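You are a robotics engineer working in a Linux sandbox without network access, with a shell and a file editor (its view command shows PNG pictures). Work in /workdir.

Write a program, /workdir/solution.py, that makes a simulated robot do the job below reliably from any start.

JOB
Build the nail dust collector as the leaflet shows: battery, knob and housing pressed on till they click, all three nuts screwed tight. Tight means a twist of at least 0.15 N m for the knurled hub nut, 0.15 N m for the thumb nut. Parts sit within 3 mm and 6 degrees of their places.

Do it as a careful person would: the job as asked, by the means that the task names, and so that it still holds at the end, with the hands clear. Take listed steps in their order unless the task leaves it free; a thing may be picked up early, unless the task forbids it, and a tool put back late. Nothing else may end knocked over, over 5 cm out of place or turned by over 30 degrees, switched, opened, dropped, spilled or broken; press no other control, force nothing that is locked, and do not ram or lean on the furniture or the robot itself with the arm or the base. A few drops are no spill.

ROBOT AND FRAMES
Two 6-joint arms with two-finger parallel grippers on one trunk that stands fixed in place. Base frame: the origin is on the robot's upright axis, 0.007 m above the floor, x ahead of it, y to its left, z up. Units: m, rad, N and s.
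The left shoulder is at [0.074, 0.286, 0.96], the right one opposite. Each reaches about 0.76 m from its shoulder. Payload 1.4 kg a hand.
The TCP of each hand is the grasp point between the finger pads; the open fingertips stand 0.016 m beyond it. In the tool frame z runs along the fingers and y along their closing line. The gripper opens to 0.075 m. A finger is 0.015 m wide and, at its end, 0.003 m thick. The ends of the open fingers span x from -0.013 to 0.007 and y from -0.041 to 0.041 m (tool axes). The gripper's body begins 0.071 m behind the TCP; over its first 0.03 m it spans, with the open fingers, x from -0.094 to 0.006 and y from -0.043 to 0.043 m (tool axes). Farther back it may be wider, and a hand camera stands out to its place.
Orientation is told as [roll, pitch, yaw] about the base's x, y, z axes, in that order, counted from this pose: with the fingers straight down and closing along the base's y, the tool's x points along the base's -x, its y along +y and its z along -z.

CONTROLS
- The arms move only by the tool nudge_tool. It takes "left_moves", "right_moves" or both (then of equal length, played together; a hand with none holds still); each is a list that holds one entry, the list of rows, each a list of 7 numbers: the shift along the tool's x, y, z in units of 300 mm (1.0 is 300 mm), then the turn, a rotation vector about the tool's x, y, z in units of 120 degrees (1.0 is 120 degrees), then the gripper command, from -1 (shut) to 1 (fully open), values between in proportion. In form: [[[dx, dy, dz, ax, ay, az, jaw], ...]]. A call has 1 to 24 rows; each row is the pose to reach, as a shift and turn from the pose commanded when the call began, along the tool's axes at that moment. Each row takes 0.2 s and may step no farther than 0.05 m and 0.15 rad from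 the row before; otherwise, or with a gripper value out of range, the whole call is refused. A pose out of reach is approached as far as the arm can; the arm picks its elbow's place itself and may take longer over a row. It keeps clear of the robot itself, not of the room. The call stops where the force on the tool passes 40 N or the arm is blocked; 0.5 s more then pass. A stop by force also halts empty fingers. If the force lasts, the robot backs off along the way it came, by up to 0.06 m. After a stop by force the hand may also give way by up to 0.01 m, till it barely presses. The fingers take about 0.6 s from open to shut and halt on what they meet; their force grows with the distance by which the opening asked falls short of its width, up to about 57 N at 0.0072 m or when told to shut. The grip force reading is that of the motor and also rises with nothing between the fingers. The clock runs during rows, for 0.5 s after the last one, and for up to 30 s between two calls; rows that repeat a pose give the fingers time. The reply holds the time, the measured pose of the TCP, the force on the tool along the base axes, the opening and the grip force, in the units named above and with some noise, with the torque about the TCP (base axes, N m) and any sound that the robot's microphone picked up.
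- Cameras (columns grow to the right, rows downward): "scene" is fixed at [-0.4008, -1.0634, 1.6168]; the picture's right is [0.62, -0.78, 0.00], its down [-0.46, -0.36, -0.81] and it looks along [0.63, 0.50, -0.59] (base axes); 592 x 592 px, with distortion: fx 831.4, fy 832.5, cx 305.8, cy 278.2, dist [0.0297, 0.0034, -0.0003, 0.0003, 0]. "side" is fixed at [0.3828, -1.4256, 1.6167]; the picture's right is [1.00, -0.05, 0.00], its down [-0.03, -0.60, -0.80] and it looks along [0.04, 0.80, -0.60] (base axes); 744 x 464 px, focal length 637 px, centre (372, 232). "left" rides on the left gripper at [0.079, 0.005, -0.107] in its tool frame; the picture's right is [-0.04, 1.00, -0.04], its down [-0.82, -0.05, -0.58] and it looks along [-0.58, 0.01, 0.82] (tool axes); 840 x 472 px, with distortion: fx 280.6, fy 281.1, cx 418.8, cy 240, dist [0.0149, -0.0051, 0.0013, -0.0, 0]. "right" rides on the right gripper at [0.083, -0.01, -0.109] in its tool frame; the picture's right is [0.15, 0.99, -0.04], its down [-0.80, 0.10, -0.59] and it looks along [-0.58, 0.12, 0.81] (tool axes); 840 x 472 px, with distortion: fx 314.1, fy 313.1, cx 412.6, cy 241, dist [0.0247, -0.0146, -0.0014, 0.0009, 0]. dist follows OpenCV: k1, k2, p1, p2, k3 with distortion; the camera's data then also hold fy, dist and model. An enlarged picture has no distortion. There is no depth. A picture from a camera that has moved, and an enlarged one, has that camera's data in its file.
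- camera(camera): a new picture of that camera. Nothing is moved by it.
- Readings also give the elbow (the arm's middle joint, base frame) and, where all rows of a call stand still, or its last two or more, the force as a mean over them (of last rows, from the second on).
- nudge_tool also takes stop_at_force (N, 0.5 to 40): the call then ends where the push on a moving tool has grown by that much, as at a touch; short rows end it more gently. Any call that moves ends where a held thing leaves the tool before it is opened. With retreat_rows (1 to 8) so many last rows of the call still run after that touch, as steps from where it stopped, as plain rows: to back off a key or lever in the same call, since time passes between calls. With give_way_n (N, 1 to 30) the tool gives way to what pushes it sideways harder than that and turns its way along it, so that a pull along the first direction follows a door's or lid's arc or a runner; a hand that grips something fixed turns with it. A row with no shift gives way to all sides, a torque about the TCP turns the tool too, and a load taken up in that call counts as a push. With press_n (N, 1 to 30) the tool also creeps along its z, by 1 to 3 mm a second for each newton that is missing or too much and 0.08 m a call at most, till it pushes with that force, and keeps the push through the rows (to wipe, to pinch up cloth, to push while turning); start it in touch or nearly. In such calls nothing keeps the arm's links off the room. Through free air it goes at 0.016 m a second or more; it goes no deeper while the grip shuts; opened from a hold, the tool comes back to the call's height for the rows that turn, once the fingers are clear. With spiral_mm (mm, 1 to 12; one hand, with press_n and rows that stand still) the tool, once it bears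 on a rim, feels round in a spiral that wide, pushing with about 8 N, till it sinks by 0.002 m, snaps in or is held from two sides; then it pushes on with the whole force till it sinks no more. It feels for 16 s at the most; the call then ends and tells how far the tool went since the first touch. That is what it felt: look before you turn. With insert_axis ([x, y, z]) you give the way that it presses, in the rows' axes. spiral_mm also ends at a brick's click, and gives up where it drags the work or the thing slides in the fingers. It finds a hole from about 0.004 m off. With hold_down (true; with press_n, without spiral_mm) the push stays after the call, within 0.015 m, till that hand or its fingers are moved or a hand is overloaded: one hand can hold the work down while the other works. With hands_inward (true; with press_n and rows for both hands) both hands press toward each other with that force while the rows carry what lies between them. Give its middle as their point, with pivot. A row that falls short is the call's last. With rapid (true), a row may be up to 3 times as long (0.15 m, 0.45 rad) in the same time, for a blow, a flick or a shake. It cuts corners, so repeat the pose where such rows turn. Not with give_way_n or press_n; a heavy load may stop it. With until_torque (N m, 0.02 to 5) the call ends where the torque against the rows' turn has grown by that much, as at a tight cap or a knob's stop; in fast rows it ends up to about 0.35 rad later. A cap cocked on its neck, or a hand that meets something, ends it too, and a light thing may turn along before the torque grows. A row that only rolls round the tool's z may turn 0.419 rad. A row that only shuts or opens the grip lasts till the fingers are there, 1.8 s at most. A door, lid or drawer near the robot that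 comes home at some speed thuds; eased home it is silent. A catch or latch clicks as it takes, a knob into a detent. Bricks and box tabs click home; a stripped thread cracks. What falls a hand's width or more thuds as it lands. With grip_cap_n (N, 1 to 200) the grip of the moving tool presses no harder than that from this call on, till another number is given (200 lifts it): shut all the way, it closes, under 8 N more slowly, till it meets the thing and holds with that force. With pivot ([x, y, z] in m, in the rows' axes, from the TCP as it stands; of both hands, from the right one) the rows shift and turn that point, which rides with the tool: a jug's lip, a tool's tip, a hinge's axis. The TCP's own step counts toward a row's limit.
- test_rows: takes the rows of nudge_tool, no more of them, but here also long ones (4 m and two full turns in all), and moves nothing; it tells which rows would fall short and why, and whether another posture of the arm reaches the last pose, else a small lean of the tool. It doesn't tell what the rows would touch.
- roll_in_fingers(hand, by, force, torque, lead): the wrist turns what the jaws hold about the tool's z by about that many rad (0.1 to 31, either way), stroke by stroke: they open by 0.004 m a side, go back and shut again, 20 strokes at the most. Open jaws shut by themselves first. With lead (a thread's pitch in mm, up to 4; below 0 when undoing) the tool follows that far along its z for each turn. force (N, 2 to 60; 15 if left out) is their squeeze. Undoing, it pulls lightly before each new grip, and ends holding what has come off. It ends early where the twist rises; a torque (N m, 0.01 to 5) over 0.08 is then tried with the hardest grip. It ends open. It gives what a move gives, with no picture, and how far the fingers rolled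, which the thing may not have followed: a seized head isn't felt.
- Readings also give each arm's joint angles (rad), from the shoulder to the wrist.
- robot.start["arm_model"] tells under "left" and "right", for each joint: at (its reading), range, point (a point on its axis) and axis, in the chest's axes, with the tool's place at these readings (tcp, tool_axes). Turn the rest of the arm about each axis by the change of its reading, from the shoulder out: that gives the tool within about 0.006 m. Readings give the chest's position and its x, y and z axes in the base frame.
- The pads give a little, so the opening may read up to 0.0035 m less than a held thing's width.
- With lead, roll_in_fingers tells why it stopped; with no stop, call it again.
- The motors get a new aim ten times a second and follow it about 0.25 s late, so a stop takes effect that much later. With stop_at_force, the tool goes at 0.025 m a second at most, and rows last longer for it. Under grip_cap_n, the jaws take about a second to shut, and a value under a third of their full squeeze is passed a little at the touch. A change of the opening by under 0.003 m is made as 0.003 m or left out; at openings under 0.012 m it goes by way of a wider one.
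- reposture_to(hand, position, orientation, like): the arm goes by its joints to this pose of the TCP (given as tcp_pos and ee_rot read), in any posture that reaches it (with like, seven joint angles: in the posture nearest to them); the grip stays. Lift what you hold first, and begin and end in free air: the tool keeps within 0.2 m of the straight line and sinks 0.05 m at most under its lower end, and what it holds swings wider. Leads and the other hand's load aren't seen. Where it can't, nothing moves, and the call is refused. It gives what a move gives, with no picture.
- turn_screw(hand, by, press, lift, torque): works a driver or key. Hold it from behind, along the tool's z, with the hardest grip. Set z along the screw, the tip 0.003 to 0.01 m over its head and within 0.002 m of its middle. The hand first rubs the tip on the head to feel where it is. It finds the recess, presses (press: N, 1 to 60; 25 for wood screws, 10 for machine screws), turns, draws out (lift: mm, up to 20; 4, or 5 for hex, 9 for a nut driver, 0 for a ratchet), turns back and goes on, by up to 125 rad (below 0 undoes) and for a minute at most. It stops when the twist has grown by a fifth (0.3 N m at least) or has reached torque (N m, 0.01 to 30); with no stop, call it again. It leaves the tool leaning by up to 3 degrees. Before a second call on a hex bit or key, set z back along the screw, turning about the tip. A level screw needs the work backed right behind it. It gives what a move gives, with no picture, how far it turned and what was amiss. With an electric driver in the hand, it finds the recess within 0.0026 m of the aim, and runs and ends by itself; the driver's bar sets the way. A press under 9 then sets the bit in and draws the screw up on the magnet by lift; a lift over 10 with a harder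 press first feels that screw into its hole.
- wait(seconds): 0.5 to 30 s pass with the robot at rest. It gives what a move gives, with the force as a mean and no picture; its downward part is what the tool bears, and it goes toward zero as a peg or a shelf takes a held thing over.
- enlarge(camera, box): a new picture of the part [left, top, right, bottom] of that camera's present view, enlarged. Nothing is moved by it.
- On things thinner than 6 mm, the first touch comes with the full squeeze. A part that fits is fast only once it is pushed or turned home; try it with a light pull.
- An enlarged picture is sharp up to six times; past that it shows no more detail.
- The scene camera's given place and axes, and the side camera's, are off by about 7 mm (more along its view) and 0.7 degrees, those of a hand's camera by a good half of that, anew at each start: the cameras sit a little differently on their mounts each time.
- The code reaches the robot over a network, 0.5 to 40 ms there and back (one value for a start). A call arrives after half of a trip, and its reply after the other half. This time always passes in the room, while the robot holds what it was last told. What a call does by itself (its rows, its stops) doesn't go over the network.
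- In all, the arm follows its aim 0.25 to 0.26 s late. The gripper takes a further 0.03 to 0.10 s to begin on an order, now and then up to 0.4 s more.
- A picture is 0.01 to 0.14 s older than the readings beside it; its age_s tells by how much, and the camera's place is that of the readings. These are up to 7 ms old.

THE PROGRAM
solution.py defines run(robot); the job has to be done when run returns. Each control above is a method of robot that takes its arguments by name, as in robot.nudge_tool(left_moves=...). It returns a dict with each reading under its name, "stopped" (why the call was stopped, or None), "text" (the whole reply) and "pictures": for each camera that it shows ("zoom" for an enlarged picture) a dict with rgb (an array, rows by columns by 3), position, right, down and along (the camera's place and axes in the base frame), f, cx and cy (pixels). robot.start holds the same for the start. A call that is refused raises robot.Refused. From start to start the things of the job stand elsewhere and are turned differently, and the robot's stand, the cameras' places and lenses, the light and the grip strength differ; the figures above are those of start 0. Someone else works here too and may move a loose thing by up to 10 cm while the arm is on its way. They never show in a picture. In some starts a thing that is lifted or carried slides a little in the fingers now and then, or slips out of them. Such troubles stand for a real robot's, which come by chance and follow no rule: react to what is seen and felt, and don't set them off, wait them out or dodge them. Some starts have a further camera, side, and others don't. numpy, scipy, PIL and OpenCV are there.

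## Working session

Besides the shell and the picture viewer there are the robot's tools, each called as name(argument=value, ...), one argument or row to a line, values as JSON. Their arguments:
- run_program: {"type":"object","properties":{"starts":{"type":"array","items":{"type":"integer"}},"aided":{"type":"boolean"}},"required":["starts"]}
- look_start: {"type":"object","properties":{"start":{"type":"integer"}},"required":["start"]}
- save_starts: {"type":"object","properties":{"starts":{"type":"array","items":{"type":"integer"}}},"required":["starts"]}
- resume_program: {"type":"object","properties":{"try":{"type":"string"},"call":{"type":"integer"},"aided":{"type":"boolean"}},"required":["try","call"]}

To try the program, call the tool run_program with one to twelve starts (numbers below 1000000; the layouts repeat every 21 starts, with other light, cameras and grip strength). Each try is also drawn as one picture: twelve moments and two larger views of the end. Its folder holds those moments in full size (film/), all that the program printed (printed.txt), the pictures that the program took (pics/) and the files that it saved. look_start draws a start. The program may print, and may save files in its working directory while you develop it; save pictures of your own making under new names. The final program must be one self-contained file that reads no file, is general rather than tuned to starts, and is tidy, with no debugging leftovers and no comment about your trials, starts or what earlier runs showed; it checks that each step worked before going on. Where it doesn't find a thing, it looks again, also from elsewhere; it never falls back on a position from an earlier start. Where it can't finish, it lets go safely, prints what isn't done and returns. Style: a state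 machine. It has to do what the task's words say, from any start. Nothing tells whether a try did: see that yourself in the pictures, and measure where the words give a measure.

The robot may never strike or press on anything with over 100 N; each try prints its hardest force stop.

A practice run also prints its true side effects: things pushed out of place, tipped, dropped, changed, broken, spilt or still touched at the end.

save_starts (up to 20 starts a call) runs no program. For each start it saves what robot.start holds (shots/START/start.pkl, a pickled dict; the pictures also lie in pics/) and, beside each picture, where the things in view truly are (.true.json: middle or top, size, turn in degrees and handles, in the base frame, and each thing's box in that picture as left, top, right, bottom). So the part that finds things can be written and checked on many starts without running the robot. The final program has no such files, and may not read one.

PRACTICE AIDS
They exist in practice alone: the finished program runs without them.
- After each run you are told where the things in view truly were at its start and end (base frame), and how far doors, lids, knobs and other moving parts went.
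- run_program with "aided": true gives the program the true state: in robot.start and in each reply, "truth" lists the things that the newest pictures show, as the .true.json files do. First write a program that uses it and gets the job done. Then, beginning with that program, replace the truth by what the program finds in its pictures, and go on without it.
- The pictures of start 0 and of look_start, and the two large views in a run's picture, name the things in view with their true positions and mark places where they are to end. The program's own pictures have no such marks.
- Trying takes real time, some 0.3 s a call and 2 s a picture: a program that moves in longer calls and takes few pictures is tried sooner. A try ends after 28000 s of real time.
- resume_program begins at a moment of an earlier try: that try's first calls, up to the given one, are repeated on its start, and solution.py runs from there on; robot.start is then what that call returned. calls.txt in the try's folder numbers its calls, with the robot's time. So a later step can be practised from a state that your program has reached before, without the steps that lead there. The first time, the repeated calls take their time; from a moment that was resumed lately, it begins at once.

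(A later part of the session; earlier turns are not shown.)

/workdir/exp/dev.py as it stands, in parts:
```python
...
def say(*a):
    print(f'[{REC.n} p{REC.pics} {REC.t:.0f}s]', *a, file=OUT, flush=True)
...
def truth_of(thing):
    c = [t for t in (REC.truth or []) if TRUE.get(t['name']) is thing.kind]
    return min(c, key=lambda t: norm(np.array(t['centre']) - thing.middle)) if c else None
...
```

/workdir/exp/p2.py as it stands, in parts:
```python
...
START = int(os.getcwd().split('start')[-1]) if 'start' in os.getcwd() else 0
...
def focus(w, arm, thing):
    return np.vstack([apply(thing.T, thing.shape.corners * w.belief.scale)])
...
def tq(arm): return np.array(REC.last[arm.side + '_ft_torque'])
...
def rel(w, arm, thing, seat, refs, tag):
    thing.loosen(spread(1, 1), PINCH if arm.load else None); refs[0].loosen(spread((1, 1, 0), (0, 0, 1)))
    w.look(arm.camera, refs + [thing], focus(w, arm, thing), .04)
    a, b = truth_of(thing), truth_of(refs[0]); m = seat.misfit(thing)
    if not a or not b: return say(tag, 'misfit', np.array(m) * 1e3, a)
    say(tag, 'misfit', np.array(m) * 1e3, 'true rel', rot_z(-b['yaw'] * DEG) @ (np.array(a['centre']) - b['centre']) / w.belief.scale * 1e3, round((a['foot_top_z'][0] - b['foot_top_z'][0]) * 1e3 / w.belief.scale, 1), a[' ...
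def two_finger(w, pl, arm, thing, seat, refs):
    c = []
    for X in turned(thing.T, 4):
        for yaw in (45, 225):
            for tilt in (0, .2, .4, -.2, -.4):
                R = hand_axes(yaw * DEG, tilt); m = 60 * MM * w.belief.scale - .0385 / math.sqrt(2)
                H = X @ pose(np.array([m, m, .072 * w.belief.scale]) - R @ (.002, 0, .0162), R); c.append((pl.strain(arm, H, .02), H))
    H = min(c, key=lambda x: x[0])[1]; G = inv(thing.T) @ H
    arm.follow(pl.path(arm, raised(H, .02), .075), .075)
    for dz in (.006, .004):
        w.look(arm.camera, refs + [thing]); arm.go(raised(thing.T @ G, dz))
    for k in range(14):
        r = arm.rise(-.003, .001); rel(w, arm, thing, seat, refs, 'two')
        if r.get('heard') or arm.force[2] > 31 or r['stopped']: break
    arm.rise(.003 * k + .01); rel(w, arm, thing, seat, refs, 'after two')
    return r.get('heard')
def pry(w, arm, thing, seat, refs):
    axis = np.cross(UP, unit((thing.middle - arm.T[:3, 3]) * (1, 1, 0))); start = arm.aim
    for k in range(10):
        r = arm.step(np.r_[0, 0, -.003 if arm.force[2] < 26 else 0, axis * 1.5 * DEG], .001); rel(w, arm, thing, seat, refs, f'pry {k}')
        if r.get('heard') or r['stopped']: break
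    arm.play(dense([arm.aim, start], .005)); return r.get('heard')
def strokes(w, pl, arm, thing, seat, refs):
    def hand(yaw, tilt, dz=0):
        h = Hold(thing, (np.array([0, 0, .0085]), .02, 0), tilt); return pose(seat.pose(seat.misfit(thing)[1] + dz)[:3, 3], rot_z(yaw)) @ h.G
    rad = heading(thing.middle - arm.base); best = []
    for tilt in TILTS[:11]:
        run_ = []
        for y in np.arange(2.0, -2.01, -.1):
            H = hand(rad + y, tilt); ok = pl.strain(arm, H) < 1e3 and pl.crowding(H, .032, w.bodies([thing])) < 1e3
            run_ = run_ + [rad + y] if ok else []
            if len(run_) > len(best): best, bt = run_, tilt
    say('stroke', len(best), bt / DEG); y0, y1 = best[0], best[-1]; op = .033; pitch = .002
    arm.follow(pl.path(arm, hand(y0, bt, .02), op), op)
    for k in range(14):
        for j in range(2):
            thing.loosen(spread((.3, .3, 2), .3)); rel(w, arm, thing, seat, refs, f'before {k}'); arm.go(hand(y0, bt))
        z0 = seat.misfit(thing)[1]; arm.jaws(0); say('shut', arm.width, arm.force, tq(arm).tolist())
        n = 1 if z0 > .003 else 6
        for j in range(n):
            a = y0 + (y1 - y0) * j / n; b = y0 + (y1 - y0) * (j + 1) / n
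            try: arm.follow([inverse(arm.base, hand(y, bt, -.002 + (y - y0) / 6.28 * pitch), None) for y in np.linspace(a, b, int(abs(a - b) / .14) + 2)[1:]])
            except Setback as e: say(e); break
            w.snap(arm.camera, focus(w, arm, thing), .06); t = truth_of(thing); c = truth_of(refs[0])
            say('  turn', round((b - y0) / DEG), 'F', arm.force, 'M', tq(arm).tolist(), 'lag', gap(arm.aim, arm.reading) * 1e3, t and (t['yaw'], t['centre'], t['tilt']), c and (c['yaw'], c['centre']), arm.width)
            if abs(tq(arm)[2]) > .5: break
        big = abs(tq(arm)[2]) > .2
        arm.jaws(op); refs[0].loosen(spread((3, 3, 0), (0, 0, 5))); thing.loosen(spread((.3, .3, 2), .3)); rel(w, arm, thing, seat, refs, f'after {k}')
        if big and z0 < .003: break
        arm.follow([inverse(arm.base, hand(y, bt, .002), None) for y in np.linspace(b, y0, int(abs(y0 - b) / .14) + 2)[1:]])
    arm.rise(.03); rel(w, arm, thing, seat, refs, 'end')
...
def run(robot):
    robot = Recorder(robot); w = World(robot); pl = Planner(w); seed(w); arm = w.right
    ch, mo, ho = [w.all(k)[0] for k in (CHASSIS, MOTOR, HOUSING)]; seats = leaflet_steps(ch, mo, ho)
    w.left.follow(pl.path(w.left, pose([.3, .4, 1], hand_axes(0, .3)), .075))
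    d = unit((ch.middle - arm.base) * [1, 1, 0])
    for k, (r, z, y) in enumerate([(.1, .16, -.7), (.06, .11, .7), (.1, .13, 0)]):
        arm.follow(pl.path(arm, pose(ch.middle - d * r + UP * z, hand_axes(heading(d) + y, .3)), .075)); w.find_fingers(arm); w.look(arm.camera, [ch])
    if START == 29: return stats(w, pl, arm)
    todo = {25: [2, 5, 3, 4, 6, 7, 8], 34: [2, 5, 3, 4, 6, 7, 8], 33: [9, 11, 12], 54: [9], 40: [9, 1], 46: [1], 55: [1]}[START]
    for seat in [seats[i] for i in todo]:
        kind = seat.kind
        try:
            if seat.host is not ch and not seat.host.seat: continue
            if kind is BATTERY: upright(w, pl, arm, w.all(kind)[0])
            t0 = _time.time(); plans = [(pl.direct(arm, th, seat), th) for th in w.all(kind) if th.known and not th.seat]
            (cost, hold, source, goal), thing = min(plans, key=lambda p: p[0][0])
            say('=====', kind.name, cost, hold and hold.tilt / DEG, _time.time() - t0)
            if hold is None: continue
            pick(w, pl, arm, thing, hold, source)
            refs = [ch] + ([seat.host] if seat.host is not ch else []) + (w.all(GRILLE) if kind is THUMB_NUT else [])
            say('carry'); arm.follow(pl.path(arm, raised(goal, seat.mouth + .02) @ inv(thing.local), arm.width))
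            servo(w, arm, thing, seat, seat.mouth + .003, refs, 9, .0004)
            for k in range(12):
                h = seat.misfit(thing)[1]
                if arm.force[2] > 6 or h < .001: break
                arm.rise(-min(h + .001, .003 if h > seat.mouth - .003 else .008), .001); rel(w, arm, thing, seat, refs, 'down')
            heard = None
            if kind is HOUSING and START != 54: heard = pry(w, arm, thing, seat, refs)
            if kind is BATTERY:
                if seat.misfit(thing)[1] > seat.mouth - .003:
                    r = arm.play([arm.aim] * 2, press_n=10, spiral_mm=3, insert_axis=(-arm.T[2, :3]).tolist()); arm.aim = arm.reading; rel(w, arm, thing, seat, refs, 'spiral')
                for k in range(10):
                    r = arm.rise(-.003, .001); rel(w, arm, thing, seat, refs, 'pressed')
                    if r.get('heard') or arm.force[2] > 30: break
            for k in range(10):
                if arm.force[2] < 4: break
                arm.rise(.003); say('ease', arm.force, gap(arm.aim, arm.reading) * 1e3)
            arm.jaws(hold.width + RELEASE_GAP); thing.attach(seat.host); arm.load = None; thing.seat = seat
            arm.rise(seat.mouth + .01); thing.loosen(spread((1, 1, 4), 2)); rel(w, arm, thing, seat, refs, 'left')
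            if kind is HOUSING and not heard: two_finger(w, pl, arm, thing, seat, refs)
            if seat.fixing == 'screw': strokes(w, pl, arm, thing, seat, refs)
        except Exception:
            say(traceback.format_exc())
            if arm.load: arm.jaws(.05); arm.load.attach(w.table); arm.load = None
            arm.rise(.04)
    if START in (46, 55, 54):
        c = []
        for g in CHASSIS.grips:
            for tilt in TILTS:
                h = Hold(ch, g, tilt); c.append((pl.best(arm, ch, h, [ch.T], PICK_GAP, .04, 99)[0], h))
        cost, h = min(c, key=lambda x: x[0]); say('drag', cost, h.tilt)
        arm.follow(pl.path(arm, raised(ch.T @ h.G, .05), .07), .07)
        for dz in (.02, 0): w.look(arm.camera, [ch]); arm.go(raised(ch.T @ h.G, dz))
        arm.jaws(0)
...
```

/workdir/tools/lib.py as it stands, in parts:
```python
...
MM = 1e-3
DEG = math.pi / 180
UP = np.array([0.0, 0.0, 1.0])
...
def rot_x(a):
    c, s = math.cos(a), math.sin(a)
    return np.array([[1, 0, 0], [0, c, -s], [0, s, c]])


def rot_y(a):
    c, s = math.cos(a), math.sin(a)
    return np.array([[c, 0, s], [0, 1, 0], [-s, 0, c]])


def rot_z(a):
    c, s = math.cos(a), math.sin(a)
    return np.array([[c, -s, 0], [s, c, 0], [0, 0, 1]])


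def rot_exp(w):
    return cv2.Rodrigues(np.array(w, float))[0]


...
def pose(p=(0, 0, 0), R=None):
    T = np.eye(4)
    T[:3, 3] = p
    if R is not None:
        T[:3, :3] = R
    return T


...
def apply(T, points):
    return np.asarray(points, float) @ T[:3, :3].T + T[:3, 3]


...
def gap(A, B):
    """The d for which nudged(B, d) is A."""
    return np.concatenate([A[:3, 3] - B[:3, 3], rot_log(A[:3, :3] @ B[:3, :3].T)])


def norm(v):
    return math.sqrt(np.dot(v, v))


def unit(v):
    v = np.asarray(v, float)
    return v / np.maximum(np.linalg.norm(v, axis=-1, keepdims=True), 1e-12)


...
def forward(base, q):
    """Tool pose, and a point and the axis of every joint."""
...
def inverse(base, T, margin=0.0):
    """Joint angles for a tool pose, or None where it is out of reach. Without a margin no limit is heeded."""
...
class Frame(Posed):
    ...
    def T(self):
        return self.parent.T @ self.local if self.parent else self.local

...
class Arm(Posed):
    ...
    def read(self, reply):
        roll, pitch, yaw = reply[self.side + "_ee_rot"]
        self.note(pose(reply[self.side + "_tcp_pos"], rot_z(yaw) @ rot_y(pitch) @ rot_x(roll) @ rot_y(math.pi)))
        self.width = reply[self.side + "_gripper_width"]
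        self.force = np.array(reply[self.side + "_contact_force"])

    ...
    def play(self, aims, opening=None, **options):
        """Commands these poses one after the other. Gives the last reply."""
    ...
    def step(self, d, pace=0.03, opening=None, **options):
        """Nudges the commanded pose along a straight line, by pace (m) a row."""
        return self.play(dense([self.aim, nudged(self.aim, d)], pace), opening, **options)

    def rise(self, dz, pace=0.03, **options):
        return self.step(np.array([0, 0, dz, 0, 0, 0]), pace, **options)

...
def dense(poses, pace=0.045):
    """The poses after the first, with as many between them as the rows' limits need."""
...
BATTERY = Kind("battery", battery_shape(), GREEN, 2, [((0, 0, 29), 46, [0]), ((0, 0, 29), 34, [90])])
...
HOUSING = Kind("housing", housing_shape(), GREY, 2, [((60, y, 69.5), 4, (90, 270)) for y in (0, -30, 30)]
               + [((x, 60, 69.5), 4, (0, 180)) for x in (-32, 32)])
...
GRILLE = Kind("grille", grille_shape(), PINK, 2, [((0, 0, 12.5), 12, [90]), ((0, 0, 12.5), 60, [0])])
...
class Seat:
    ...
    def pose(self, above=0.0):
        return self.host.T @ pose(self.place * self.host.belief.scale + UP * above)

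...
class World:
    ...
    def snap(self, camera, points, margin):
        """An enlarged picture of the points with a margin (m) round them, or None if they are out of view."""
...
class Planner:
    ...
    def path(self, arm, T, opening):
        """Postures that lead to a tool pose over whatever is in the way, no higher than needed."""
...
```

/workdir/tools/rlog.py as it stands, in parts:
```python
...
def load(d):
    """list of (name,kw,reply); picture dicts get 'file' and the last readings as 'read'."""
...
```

```bash
cd /workdir && for s in 40 46; do echo == $s; sed -n '/===== battery/,$p' runs/011_start$s/my.txt | grep -vE "sight right chassis" | sed 's/  */ /g; s/ch \[[^]]*\] [-0-9.]*//; s/lag \[[^]]*\]//' | cut -c1-190 | grep -vE "sight|approach" ; done;  grep -E "width|=====|left|Error|Setback|stroke" runs/011_start34/my.txt | sed 's/  */ /g'| cut -c1-100;  grep -E "turn|after" runs/011_start34/my.txt | sed 's/  */ /g'| tail -9 | cut -c1-200; grep impeller runs/011_start25/my.txt runs/011_start34/my.txt; sed -n '/===== thumb/,/left/p' runs/011_start33/my.txt | sed 's/  */ /g'| cut -c1-120 | tail -22
```

```text
== 40
[128 p61 111s] ===== battery 0.6853778948924808 0.0 0.02439093589782715
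[131 p62 115s] approa[-3.1 1.3 0.4]
[133 p63 116s] approa[1.3 0.1 1.1]
[135 p64 116s] approa[-0.8 -0.1 -0.1]
[136 p65 116s] at [ 0.3 -0.1 0.3 4.2 1.8 1.3]
[137 p65 118s] width 0.0428 0.04398727109356481 59.1 []
[140 p67 119s] in hand [ -0.7 0.3 -0. -1.6 -30.7 -5. ] 0.0428
[140 p67 119s] carry
[142 p68 122s] servo [ -3.3 4.2 -13.8 12.7 11.8 -1.7] [ 1.8 0.5 -0.4]
[144 p69 124s] servo [-1.2 1.7 0.2 2.7 0.8 5.9] [-1.1 0.2 -0.7]
[146 p70 125s] servo [-1. 1. 0.5 3. -0.6 6.2] [ 0.1 -0.1 0. ]
[148 p71 126s] servo [ 0.3 0.6 2.4 1.4 -2.7 0.7] [ 1.5 0.9 -1.4]
[150 p72 128s] servo [-0.1 0.4 1.7 2.3 -2.7 0.7] [ 0. -0.7 -0.3]
[152 p73 129s] servo [-0.4 0.4 0.6 2.5 -0.7 1.6] [ 1.6 -0.9 -1.7]
[154 p74 130s] servo [-0.4 0.4 0.7 2.9 -1.2 1.7] [ 0.4 0. -1. ]
[156 p75 132s] servo [ 0.1 -1.3 -0. -4.7 -1.8 -5. ] [ 2. -0.6 -0.8]
[158 p76 133s] servo [ 0.6 -1.2 -0. -6.4 -3. -4.5] [ 1.8 -0.5 -0.3]
[161 p77 136s] down misfit [ 0.8 15.1 21.4] true rel [67. 26.7 35.7] 34.7 86.0 1  F [ 0.7 0. -0.9] M [0.0, 0.02, 0.01]  0.0428
[163 p78 137s] down misfit [ 0.8 11.8 37.9] true rel [67.1 25.6 32.6] 31.5 86.0 1  F [ 0.8 -0.5 0.2] M [-0.01, 0.03, -0.01]  0.0428
[165 p79 139s] down misfit [ 0.7 10.2 21.8] true rel [68.1 25.7 30.5] 30.5 86.0 1  F [-1.6 0.6 -0.8] M [0.01, 0.01, 0.01]  0.0428
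[167 p80 141s] down misfit [ 0.7 5.7 26.4] true rel [68.1 25.7 26.3] 26.3 87.0 2  F [-1.5 -0.6 3.7] M [-0.01, 0.03, 0.01]  0.0428
[169 p81 143s] down misfit [ 1.8 3. 85.4] true rel [68.1 25.7 23.1] 23.1 87.0 2  F [-2.8 -2. 10.3] M [-0.11, -0.05, 0.04]  0.0428
[171 p82 145s] pressed misfit [ 1.6 2. 74.8] true rel [68.1 25.7 22.1] 22.1 87.0 2  F [ 0.7 -2.6 14.3] M [-0.18, 0.04, 0.06]  0.0428
[173 p83 146s] pressed misfit [ 1.7 1.2 92.4] true rel [68.1 25.7 22.1] 21.0 87.0 2  F [ 0.1 -3.6 17.4] M [-0.19, 0.03, 0.11]  0.0428
[175 p84 148s] pressed misfit [ 1.4 0.4 98.2] true rel [68.1 25.7 21. ] 21.0 87.0 2  F [-3.1 -3. 20. ] M [-0.25, 0.04, 0.0]  0.0428
[177 p85 150s] pressed misfit [ 1.7 -0.5 111.4] true rel [68.1 25.7 20. ] 20.0 87.0 2  F [-3.3 -3.3 21.8] M [-0.44, -0.01, 0.07]  0.0428
[179 p86 151s] pressed misfit [ 1.5 -0.8 102.5] true rel [68.1 25.6 20. ] 20.0 87.0 2  F [-1.6 -3.4 25.2] M [-0.63, 0.02, 0.04]  0.0428
[181 p87 153s] pressed misfit [ 2.9 -2.5 112. ] true rel [68. 25.6 19.9] 19.9 87.0 2  F [-4.6 -4.7 28.7] M [-0.54, -0.09, -0.04]  0.0428
[183 p88 154s] pressed misfit [ 2.9 -3.6 113.9] true rel [68. 25.6 19.9] 19.9 87.0 2  F [-4.4 -4.8 27.8] M [-0.57, -0.09, 0.0]  0.0428
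[185 p89 156s] pressed misfit [ 3.2 -5.2 106.9] true rel [68. 25.6 19.9] 19.9 87.0 2  F [-5.4 -3.8 30.6] M [-0.57, -0.15, -0.01]  0.0428
[186 p89 157s] ease [-4.3 -5.5 29.1] [ 2.3 1.6 -18.4 -9.8 -4.3 -7.7]
[187 p89 158s] ease [-5.8 -4.5 29.4] [ 1.1 1.8 -18.2 -9.4 0.7 -7.5]
[188 p89 158s] ease [-2.2 -5.4 25.5] [ 0.1 1.7 -16.6 -9.1 3.7 -7.3]
[189 p89 159s] ease [-3.5 -3.8 21.7] [ 0.1 1.7 -14.3 -9.1 3.7 -7.3]
[190 p89 160s] ease [-4. -4.7 17.9] [ 0. 1.6 -11.8 -9.1 3.7 -7.3]
[191 p89 160s] ease [ 0.2 -4.2 15. ] [-0.1 1.5 -9.5 -8. 5.6 -7.3]
[192 p89 161s] ease [ 0.8 -3.9 10.7] [-0.2 1.6 -7.2 -7.8 7.6 -7.2]
[193 p89 162s] ease [-3.1 -1.8 6.3] [-0.4 1.4 -4.6 -0.8 7. -5.2]
[194 p89 163s] ease [-1.2 -2.2 3.2] [-0.5 2. -2.5 -0.6 9. -5.1]
[197 p90 164s] left misfit [ 0.4 1.6 52.9] true rel [67.9 25.6 19.9] 18.9 87.0 2  F [ 0.4 0.8 -0.9] M [0.01, -0.03, 0.02]  0.0529
== 46
[31 p15 29s] ===== battery 0.35119282592940676 0.0 0.01912975311279297
[34 p16 33s] approa[-1. 0.3 0.4]
[36 p17 34s] approa[-3.5 1.6 0.6]
[38 p18 35s] approa[-1. -0.4 0.2]
[39 p19 35s] at [ 0.3 -1.7 -0.4 -4. 2.3 -3.6]
[40 p19 36s] width 0.0309 0.031145895556240265 59.2 []
[43 p21 38s] in hand [ 1.1 0.4 -0.3 -12.6 3.7 0.6] 0.0309
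[43 p21 38s] carry
[45 p22 40s] servo [ 4.4 -0.2 -6.7 -6.6 -1.6 -22.4] [ 1.4 0.2 -0.2]
[47 p23 41s] servo [-0.3 0.4 -0.1 -1.3 1.9 -8.5] [-1.8 -0.5 -0.2]
[49 p24 42s] servo [-1.2 0.3 0.7 -4.3 4.2 -5.3] [ 0.5 0.5 -1.4]
[51 p25 43s] servo [-1.5 0.5 -0.2 -0.8 3.3 1. ] [-2.7 0.1 -1.2]
[53 p26 45s] servo [ 0.5 0.8 1. -0.9 -9. 0.6] [ 2.5 0.3 -0.3]
[55 p27 46s] servo [ 0.3 0.7 0.7 -1.6 -8.2 0.6] [ 0.8 0.2 -0.8]
[57 p28 47s] servo [-0.1 0.7 -0.2 2.3 -3.8 -0. ] [ 3.2 0.5 -1.2]
[59 p29 48s] servo [-0.2 0.7 -0.1 1.4 -3.4 -0.2] [ 2.3 -0.2 -1.5]
[61 p30 50s] servo [ 0.5 0.2 0.2 -4.1 -1. -0.2] [ 2.9 0.2 -0.8]
[64 p31 52s] down misfit [ 1.3 14.9 19.4] true rel [68.9 25.4 34.7] 34.7 -81.0 0  F [ 1.2 0.7 -1. ] M [0.03, 0.01, 0.03]  0.0309
[66 p32 54s] down misfit [ 0.1 11.9 4.3] true rel [69. 26.4 31.5] 31.5 -81.0 0  F [-2.1 -1.8 -1.2] M [0.04, 0.03, 0.02]  0.0309
[68 p33 55s] down misfit [0.3 9.8 7. ] true rel [69. 26.4 30.4] 29.3 -81.0 1  F [0.5 0.2 1.9] M [-0.03, -0.01, -0.02]  0.0309
[70 p34 58s] down misfit [0.6 5.4 4.9] true rel [69. 26.4 26. ] 25.0 -81.0 0  F [-2.7 0. 3.8] M [-0.01, 0.01, -0.02]  0.0309
[72 p35 60s] down misfit [0.9 3.5 6.3] true rel [69. 26.4 23.9] 23.9 -81.0 1  F [-1.5 -0.7 9.8] M [0.05, -0.06, 0.0]  0.0309
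[74 p36 61s] pressed misfit [0.8 2.5 6.6] true rel [69. 26.4 22.8] 22.8 -81.0 1  F [ 3.9 0.3 14.1] M [0.07, -0.04, -0.06]  0.0309
[76 p37 63s] pressed misfit [0.8 0.8 8.7] true rel [68.9 26.4 20.6] 20.6 -81.0 1  F [ 0.4 -0.1 14.5] M [0.05, -0.12, -0.01]  0.0309
[77 p37 64s] CALL nudge_tool {} | None {'heard': 'snap'}
[78 p38 64s] pressed misfit [ 0.8 -1.4 6.9] true rel [68.9 26.4 18.4] 18.4 -81.0 0  F [ 2.3 -0.8 17.4] M [0.13, 0.04, -0.07]  0.0309
[79 p38 65s] ease [ 4.4 0.7 14.4] [ 0.3 -0. -8.8 3. 6.9 -10.9]
[80 p38 66s] ease [ 5.7 0.2 12.1] [ 0. -0. -6.4 2.7 9.9 -10.9]
[81 p38 67s] ease [ 4.1 -0.2 7.6] [ -0.1 0.2 -3.8 2.5 11.8 -10.9]
[82 p38 68s] ease [-3.6 -0.4 2.3] [ -0.1 -0.4 -1.2 2.5 11.8 -10.9]
[85 p39 69s] left misfit [ 0.6 0.2 16.1] true rel [68.9 26.4 18.4] 18.4 -81.0 0  F [ 2.6 1. -1.2] M [0.03, -0.01, -0.02]  0.04
[85 p39 69s] drag 7.358933448237832e-05 0.0
[93 p42 75s] dragged [-8. -0.6 0.2] [0.08, -0.09, 0.15] {'name': 'collector chassis', 'centre': [0.472, -0.177, 0.754], 'size': [0.185, 0.13, 0.041], 'yaw': -80.0, 'tilt': 0, 'foot_top_z': [
[95 p43 77s] dragged [-6.6 0.5 -0.8] [-0.23, 0.29, 0.14] {'name': 'collector chassis', 'centre': [0.49, -0.176, 0.754], 'size': [0.185, 0.13, 0.041], 'yaw': -79.0, 'tilt': 0, 'foot_top_z': [
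[97 p44 79s] dragged [-9.1 -1.3 1. ] [0.02, 0.15, 0.2] {'name': 'collector chassis', 'centre': [0.513, -0.175, 0.754], 'size': [0.185, 0.13, 0.041], 'yaw': -79.0, 'tilt': 0, 'foot_top_z': [0
[10 p6 8s] ===== damper 0.8371126210957486 0.0 0.2446155548095703
[43 p16 28s] width 0.0133 0.014496424577298044 0.4 [1.2]
[88 p37 60s] left misfit [ 1.5 1.8 41.2] true rel [-67.4 -39.7 -4.8] 12.5 37.0 0 ch [0.508, -0.253, 
[88 p37 60s] ===== damper 0.7262167742574092 7.0 0.15691614151000977
[97 p41 66s] width 0.0133 0.014544329887561972 1.8 [0.8]
[134 p59 94s] left misfit [ 0.6 -0.9 77. ] true rel [11.9 37. 12.6] 26.1 -110.0 27 ch [0.508, -0.253
[134 p59 94s] ===== damper 1.379023882006955 14.0 0.08893179893493652
[143 p63 100s] width 0.0115 0.014494465854164642 5.5 [1.6]
[173 p78 124s] left misfit [ 1. 1. 42.8] true rel [-68.3 38.6 -4.8] 12.5 180.0 0 ch [0.508, -0.253, 
[173 p78 124s] ===== damper 0.6469182296492006 7.0 0.053697824478149414
[182 p82 135s] width 0.0141 0.01451626045183188 0.1 [1.0]
[206 p94 154s] left misfit [ 1.5 -1.5 38.9] true rel [ 11.2 -39.9 -4.8] 12.5 77.0 0 ch [0.508, -0.25
[206 p94 154s] ===== motor 0.8311590894845735 0.0 0.06143379211425781
[216 p98 163s] width 0.0352 0.035298969977416765 58.8 [1.0]
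[244 p112 183s] left misfit [ 0.7 -0.3 1. ] true rel [-28.1 -0.5 24.1] 23.2 164.0 0 ch [0.508, -0.25
[244 p112 183s] ===== impeller 3.843916033781041 28.0 0.05973625183105469
 if not w.look(arm.camera, [thing], margin=.02): raise Setback('lost')
<run_path>.Setback: lost
[249 p114 188s] ===== hub nut 0.6563456959439091 7.0 0.0745384693145752
[259 p118 196s] width 0.0215 0.022786617471783198 58.9 [1.0]
[291 p133 220s] left misfit [ 0.4 8. 24.7] true rel [-28.4 0.4 49.2] 65.6 -122.0 0 ch [0.508, -0.253
[291 p133 220s] stroke 41 0.0
[435 p184 418s] turn -153 F [-1.2 0. 2.2] M [-0.02, -0.13, 0.08] lag [ 0.9 0.8 -2.8 -8.9 -7.1 -4.6] (-6.0, [0.516, -0.225, 0.8], 0) (-107.0, [0.508, -0.253, 0.755]) 0.02
[437 p185 420s] turn -191 F [ 2.4 -0.7 5.9] M [0.01, -0.01, 0.07] lag [ 0.7 -0.6 -2.8 -10.1 -2.2 -9.4] (-44.0, [0.516, -0.225, 0.8], 0) (-107.0, [0.508, -0.253, 0.755]) 0.02
[439 p186 421s] turn -229 F [-0.9 -0.7 6.1] M [-0.04, -0.28, 0.05] lag [ 0.3 -0.7 -3.1 -11. -3.4 -12.3] (-82.0, [0.516, -0.225, 0.8], 0) (-107.0, [0.508, -0.253, 0.755]) 0.02
[441 p187 422s] after 10 misfit [ 0.4 1.3 37.5] true rel [-28.1 -0.5 42.4] 58.8 -82.0 0 ch [0.508, -0.253, 0.755] -107.0 F [ 4.2 0.8 -0.7] M [-0.01, 0.07, 0.0] lag [ 0.5 0.7 -0.2 -7.7 -3.4 -9.9] 0.032
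[450 p190 434s] turn -38 F [-5.3 -1.7 0.8] M [0.02, -0.03, 0.05] lag [ 0.3 1.2 -0.1 -1.5 -2.9 -4.9] (-118.0, [0.516, -0.225, 0.799], 0) (-107.0, [0.508, -0.253, 0.755]) 0.02
[452 p191 436s] turn -76 F [-5.8 -1.7 -0.9] M [-0.04, -0.04, 0.06] lag [ 0.8 1.1 -0. -4.1 -5.2 -6.7] (-156.0, [0.516, -0.225, 0.799], 0) (-107.0, [0.508, -0.253, 0.755]) 0.02
[454 p192 437s] turn -115 F [6.2 1.4 3.2] M [0.12, 0.07, 0.1] lag [ 0.3 0.8 -1.1 -3.1 -3.1 -13.1] (167.0, [0.516, -0.225, 0.799], 0) (-107.0, [0.508, -0.253, 0.755]) 0.02
[456 p193 439s] turn -153 F [6.3 2. 2.6] M [-0.18, 0.06, 0.65] lag [ 1.8 1. -1. -11.5 4.3 -58.1] (144.0, [0.516, -0.225, 0.799], 0) (-107.0, [0.508, -0.253, 0.755]) 0.0207
[458 p194 440s] after 11 misfit [ 0.6 0.4 36.7] true rel [-28.1 -0.5 42.4] 58.8 144.0 0 ch [0.508, -0.253, 0.755] -107.0 F [-1.8 -0.5 0. ] M [-0.02, -0.02, 0.02] lag [ 1.6 0.8 -1.4 -15.8 3.7 -67.1] 0.
runs/011_start25/my.txt:[214 p96 165s] ===== impeller 1.7246461436821863 -7.0 0.08175253868103027
runs/011_start25/my.txt:[216 p97 169s]     sight right impeller NO 0.49 sh 0.74 su 4 [0. 0. 0. 0. 0. 0.] err [ 0.   0.  -0.5] 0
runs/011_start34/my.txt:[244 p112 183s] ===== impeller 3.843916033781041 28.0 0.05973625183105469
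runs/011_start34/my.txt:[246 p113 186s]     sight right impeller ok 0.53 sh 0.73 su 3 [ -8.   -2.    0.3   1.9 -15.3   0.1] err [5.7 0.8 0.3] 0
runs/011_start34/my.txt:[248 p114 187s]     sight right impeller NO 0.50 sh 0.69 su 1 [0. 0. 0. 0. 0. 0.] err [5.7 0.8 0.3] 0
[181 p86 147s] sight right thumb nut ok 0.87 sh 0.74 su 0 [-0.1 0. 0.1 -1.4 -1. 0.3] err [-4.9 0.5 3.7] 15
[181 p86 147s] down misfit [ 2.3 14.8 6.6] true rel [-18.4 60.9 120.1] 132.3 -47.0 15 ch [0.507, -0.332, 0.764] -105.0 F
[183 p87 149s] sight right chassis NO 0.00 sh 0.00 su 0 [0. 0. 0. 0. 0. 0.] err [-4.3 1.4 2.5] 0
[183 p87 149s] sight right housing NO 0.30 sh 0.19 su 21 [0. 0. 0. 0. 0. 0.] err [-0.1 -0.3 21.2] 0
[183 p87 149s] sight right grille NO 0.09 sh 0.33 su 3 [0. 0. 0. 0. 0. 0.] err [-3.7 1.6 21.6] 7
[183 p87 149s] sight right thumb nut ok 0.80 sh 0.52 su 1 [ -0.7 -0. 0.9 2. -10.2 -2.4] err [-3.7 1.1 3. ] 15
[183 p87 149s] down misfit [ 1.7 10.9 5.4] true rel [-18.4 60.9 117.1] 129.2 -47.0 15 ch [0.507, -0.332, 0.764] -105.0 F
[185 p88 151s] sight right chassis NO 0.00 sh 0.00 su 0 [0. 0. 0. 0. 0. 0.] err [-4.3 1.4 2.5] 0
[185 p88 151s] sight right housing NO 0.34 sh 0.25 su 34 [0. 0. 0. 0. 0. 0.] err [-0.1 -0.3 21.2] 0
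[185 p88 151s] sight right grille NO 0.08 sh 0.37 su 1 [0. 0. 0. 0. 0. 0.] err [-3.7 1.6 21.6] 7
[185 p88 151s] sight right thumb nut ok 0.83 sh 0.52 su 0 [-0.5 0.1 0.7 -2.2 -5. 1.7] err [-2.1 0.3 3.3] 15
[185 p88 151s] down misfit [ 2.4 3. 11. ] true rel [-18.4 60.9 109. ] 121.1 -47.0 15 ch [0.507, -0.332, 0.764] -105.0 F 
[187 p89 153s] sight right chassis NO 0.00 sh 0.00 su 0 [0. 0. 0. 0. 0. 0.] err [-4.3 1.4 2.5] 0
[187 p89 153s] sight right housing NO 0.28 sh 0.11 su 3 [0. 0. 0. 0. 0. 0.] err [-0.1 -0.3 21.2] 0
[187 p89 153s] sight right grille NO 0.10 sh 0.39 su 2 [0. 0. 0. 0. 0. 0.] err [-3.7 1.6 21.6] 7
[187 p89 153s] sight right thumb nut ok 0.82 sh 0.23 su 2 [ 1. -0. -1.2 0.4 1. 0.5] err [-4.2 1.7 3.2] 15
[187 p89 153s] down misfit [ 4.8 -0.5 9.4] true rel [-18.4 60.9 105. ] 116.1 -47.0 15 ch [0.507, -0.332, 0.764] -105.0 F
[190 p90 155s] sight right chassis NO 0.00 sh 0.00 su 0 [0. 0. 0. 0. 0. 0.] err [-4.3 1.4 2.5] 0
[190 p90 155s] sight right housing NO 0.27 sh 0.22 su 14 [0. 0. 0. 0. 0. 0.] err [-0.1 -0.3 21.2] 0
[190 p90 155s] sight right grille NO 0.08 sh 0.42 su 3 [0. 0. 0. 0. 0. 0.] err [-2.7 1.6 21.6] 7
[190 p90 155s] sight right thumb nut NO 0.23 sh 0.15 su 6 [0. 0. 0. 0. 0. 0.] err [-50.9 45.6 116.9] 90
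[190 p90 155s] left misfit [ 4.9 -1.9 13. ] true rel [ 12.2 118.2 -11.1] -4.0 -143.0 90 ch [0.507, -0.332, 0.764] -105.0
```

```bash
cd /workdir && export OMP_NUM_THREADS=1; python3 tools/show.py 011_start25 4 480 12r 14r 16r 97 011_start40 53 60 66 75 86 011_start54 27r 39r 41r 011_start33 36r 37 70r 80r
```

```text
(no output)
```

View /tmp/m.png

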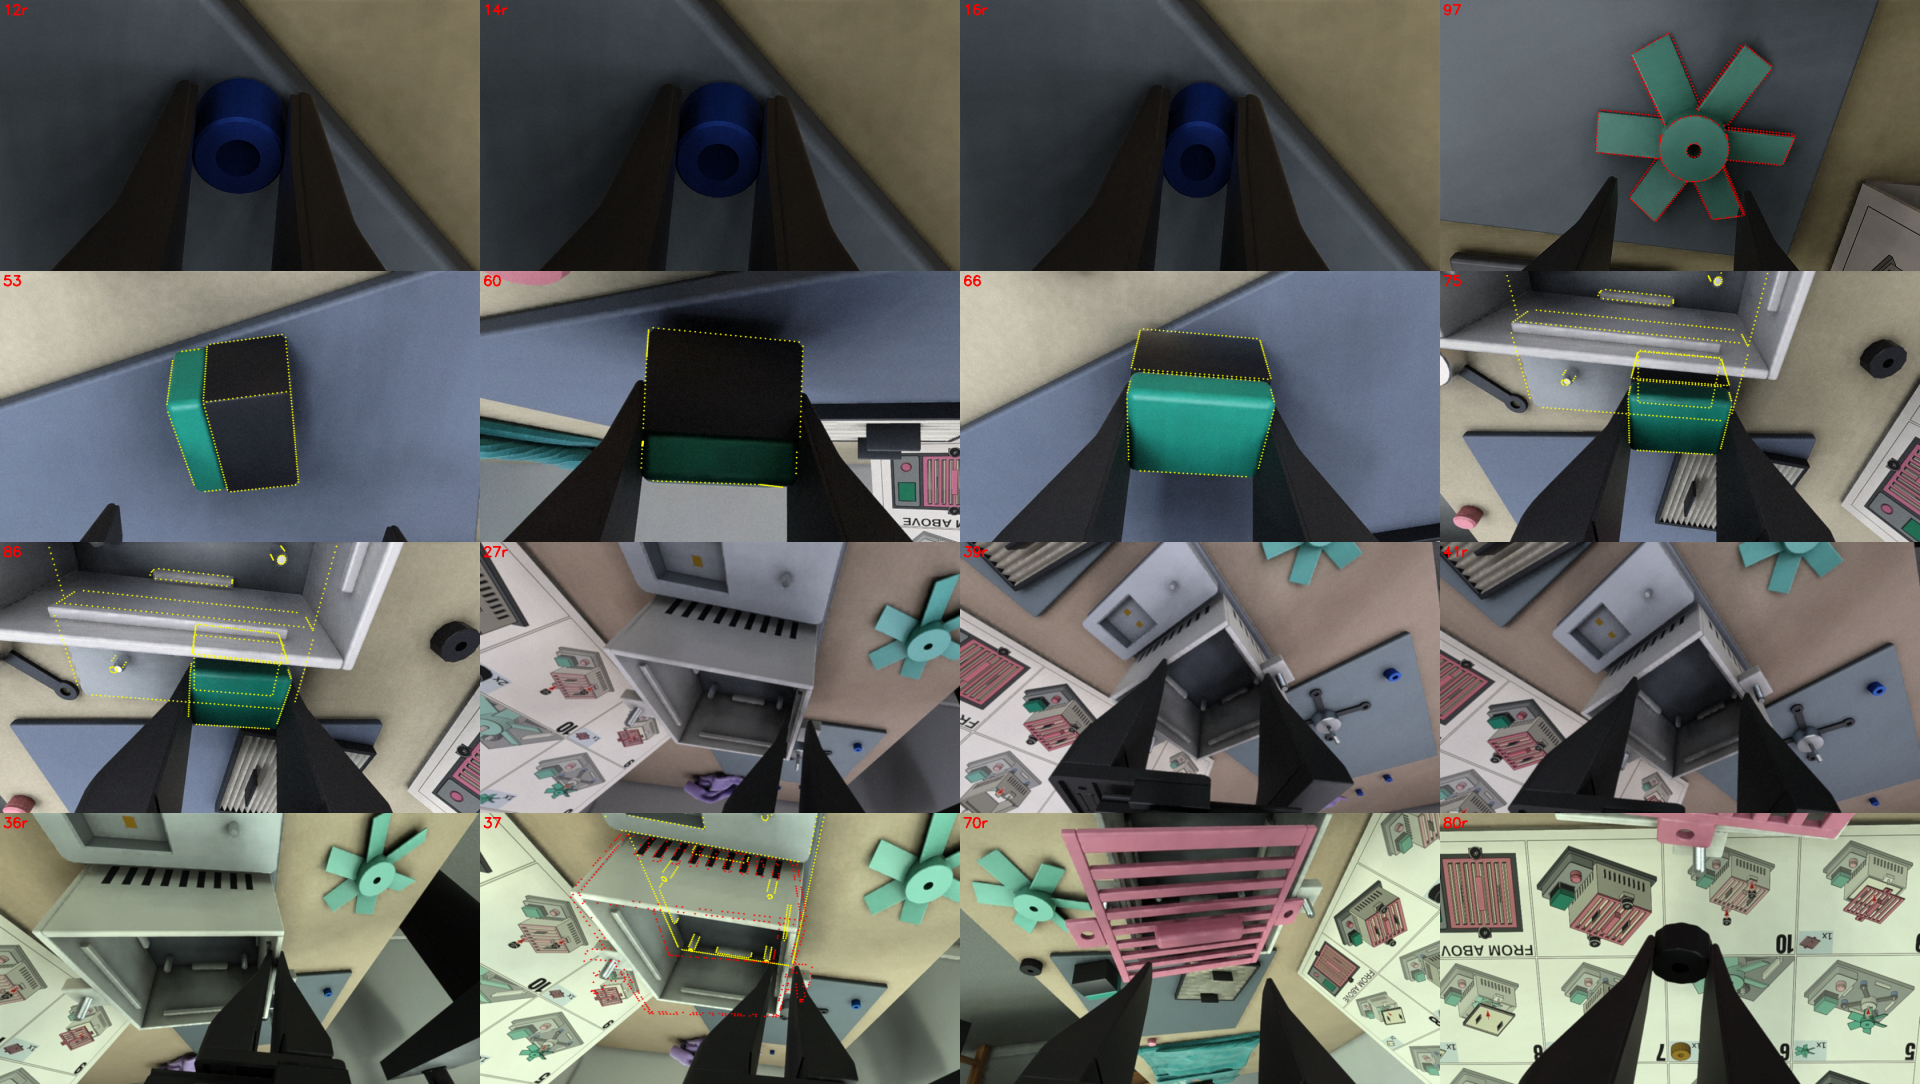

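```bash
cd /workdir && export OMP_NUM_THREADS=1; python3 - <<'E'
import sys; sys.path.insert(0,'tools')
from lib import *
import rlog
np.set_printoptions(precision=2,suppress=True,linewidth=200,sign=' ',floatmode='fixed')
def rd(r):
    a=r['right_ee_rot']; return pose(r['right_tcp_pos'],rot_z(a[2])@rot_y(a[1])@rot_x(a[0])@rot_y(math.pi))
for d,N in (('011_start33',103),('011_start40',107),('011_start54',85)):
  L=rlog.load(d); st=L[0][2]; A=[];B=[]
  base=np.array([.06,-.3,.96]); aim=rd(st); T=aim
  for i,(n,kw,r) in enumerate(L[1:N],1):
    if n=='nudge_tool' and 'right_moves' in kw:
        row=np.array(kw['right_moves'][0][-1]); new=aim@pose(row[:3]*.3,rot_exp(row[3:6]*120*DEG)); T2=rd(r)
        q=lambda X: inverse(base,X,None)
        _,p,ax=forward(base,q(T2)); J=np.vstack([np.cross(ax,T2[:3,3]-p).T,ax.T])
        tau=-J.T@np.array(r['right_contact_force']+r['right_ft_torque'])
        A.append(q(new)-q(T2));B.append(tau)
        if d=='011_start54' and i>60: print(i,A[-1]*1e3,tau,gap(new,T2)*1e3)
        aim=new if not r['stopped'] else T2; T=T2
  A=np.array(A);B=np.array(B)
  print(d,[ (round(1/np.polyfit(B[:,j],A[:,j],1)[0],1), round(np.corrcoef(A[:,j],B[:,j])[0,1],2)) for j in range(6)])
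E
```

```text
011_start33 [(np.float64(604.3), np.float64(0.48)), (np.float64(410.5), np.float64(0.94)), (np.float64(373.4), np.float64(0.77)), (np.float64(36.5), np.float64(0.66)), (np.float64(-390.5), np.float64(-0.03)), (np.float64(20.2), np.float64(0.61))]
011_start40 [(np.float64(320.7), np.float64(0.89)), (np.float64(445.8), np.float64(0.94)), (np.float64(422.5), np.float64(0.62)), (np.float64(274.6), np.float64(0.15)), (np.float64(12.7), np.float64(0.76)), (np.float64(31.6), np.float64(0.49))]
61 [-1.94 -4.24  1.52  1.52  1.61 -6.00] [ 0.01  0.57  1.25  0.94 -0.09  0.12] [-0.25 -1.30  1.48 -1.55 -1.02  4.08]
62 [-1.64  1.49 -1.95  1.13  0.41 -6.67] [ 0.02  0.03  0.29  0.26 -0.02  0.02] [ 0.25 -1.00 -0.12 -0.36  0.87  5.03]
64 [-0.14  7.20 -3.93 -3.77 -1.48 -5.16] [-0.01  2.41  1.79  0.34 -0.09  0.05] [ 1.35  0.00 -2.22  1.54 -0.32  5.00]
66 [  0.01   8.67   1.05 -13.19  -2.20  -2.04] [-0.28  3.06  2.25  0.39 -0.04  0.05] [ 1.85  0.30 -4.22  2.24 -3.40  2.03]
68 [ -0.66  12.40   4.65 -20.55  -2.20  -2.71] [ 0.04  4.12  2.23 -0.31 -0.26  0.05] [ 2.06  0.00 -6.72  2.24 -3.40  2.03]
70 [ -0.71  17.67   4.90 -22.95  -1.52  -1.73] [ 0.17  5.84  2.93 -0.68 -0.35 -0.01] [ 1.86 -0.10 -8.92  1.54 -0.31  1.00]
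72 [ -1.69  17.84  14.03 -35.24  -4.41  -3.72] [-0.11  6.84  3.61 -0.63 -0.25 -0.00] [  1.96  -0.10 -11.42   4.47  -3.21   1.97]
74 [ -1.76  22.56  14.88 -41.16  -5.78  -3.77] [-0.17  8.91  5.02 -0.51 -0.29 -0.03] [  2.46   0.10 -13.72   5.85  -3.55   1.94]
76 [ -2.11  28.21  12.23 -44.85  -8.52  -4.10] [-0.66  9.91  5.36 -0.79 -0.22 -0.03] [  3.36   0.40 -15.62   8.59  -4.21   1.88]
78 [ -1.90  29.23  15.19 -54.66  -8.52  -3.99] [-0.20 11.59  6.12 -1.10 -0.37  0.02] [  4.56   0.50 -17.02   8.63 -10.04   1.96]
80 [ -1.21  31.28  13.22 -57.47  -7.84  -3.37] [-0.68 11.99  6.66 -0.82 -0.19  0.00] [  5.46   0.70 -17.52   7.97 -12.79   2.03]
82 [ -1.82  34.56  13.99 -63.25  -8.86  -3.99] [-0.46 12.99  7.30 -0.83 -0.23  0.05] [  6.06   0.60 -19.22   9.01 -14.50   2.03]
84 [-1.65 -1.69  0.56 -1.47 -7.52 -1.62] [ 0.31 -0.95 -1.30 -0.75 -0.06 -0.07] [ 0.35  0.50  0.28  7.56 -2.50 -0.11]
011_start54 [(np.float64(709.7), np.float64(0.22)), (np.float64(362.0), np.float64(0.92)), (np.float64(481.1), np.float64(0.53)), (np.float64(56.4), np.float64(0.57)), (np.float64(111.8), np.float64(0.32)), (np.float64(-495.6), np.float64(-0.06))]
```

```bash
cd /workdir && python3 - <<'E'
s=open('exp/p2.py').read()
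a=s.index('def pry('); b=s.index('def strokes(')
s=s[:a]+'''def pry(w, arm, thing, seat, refs):
    inward = unit((thing.middle - arm.T[:3, 3]) * (1, 1, 0)); n = arm.T[:3, 1] * np.sign(arm.T[:3, 1] @ inward); axis = np.cross(UP, n); start = arm.aim; c = thing.T[:3, 3]
    slope, rate = {33: (.25, 1.5), 54: (.8, 0), 75: (.55, 0), 40: (.25, 1.5), 61: (.55, 0)}[START]
    c = c - arm.T[:3, 3] + arm.reading[:3, 3]; grip = apply(arm.reading, (0, 0, 0))
    for k in range(16):
        F = unit(UP - slope * n) * min(32, 6 + 3 * k); want = np.r_[F, np.cross(c - arm.reading[:3, 3], F)]
        T, p, ax = forward(arm.base, arm.q); J = np.vstack([np.cross(ax, T[:3, 3] - p).T, ax.T])
        dq = -J.T @ (want - np.r_[arm.force, tq(arm)]) / np.array([400, 400, 400, 30, 20, 20]) * .8
        d = J @ dq; d = d / max(1, norm(d[:3]) / .008); d[3:] += axis * rate * DEG
        r = arm.step(d, .002); w.snap(arm.camera, focus(w, arm, thing), 0); t = truth_of(thing); ch = truth_of(refs[0])
        say('pry', k, 'd', d * 1e3, 'F', arm.force, 'M', tq(arm).tolist(), 'Mc', (tq(arm) + np.cross(arm.reading[:3, 3] - c, arm.force)).round(2).tolist(), arm.width, t['centre'], t['foot_top_z'], t['tilt'], ch['centre'], gap(arm.reading, start) * 1e3)
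        if r.get('heard') or r['stopped']: break
    arm.play(dense([arm.aim, start], .005)); return True
'''+s[b:]
s=s.replace("todo = {25: [2, 5, 3, 4, 6, 7, 8], 34: [2, 5, 3, 4, 6, 7, 8], 33: [9, 11, 12], 54: [9], 40: [9, 1], 46: [1], 55: [1]}[START]","""todo = [9, 11] if START in (96, 82) else [9]
    if START != 54: HOUSING.grips = [(np.array([58, y, 50]) * MM, 8 * MM, a * DEG) for y in (0, -12, 12) for a in (90, 270)]""")
s=s.replace("if kind is HOUSING and START != 54: heard = pry(w, arm, thing, seat, refs)","if kind is HOUSING: heard = START in (96, 82) or pry(w, arm, thing, seat, refs)")
s=s.replace("            if kind is BATTERY:\n                if seat","            if kind in (BATTERY, GRILLE):\n                if seat").replace("r = arm.rise(-.003, .001); rel(w, arm, thing, seat, refs, 'pressed')","r = arm.rise(-.0025, .001); rel(w, arm, thing, seat, refs, 'pressed')").replace("                for k in range(10):\n                    r =","                for k in range(14):\n                    r =")
s=s[:s.index("    if START in (46, 55, 54):")]
open('exp/p3.py','w').write(s)
E
./b exp/dev.py exp/p3.py
```

```text
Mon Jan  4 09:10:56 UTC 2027
```

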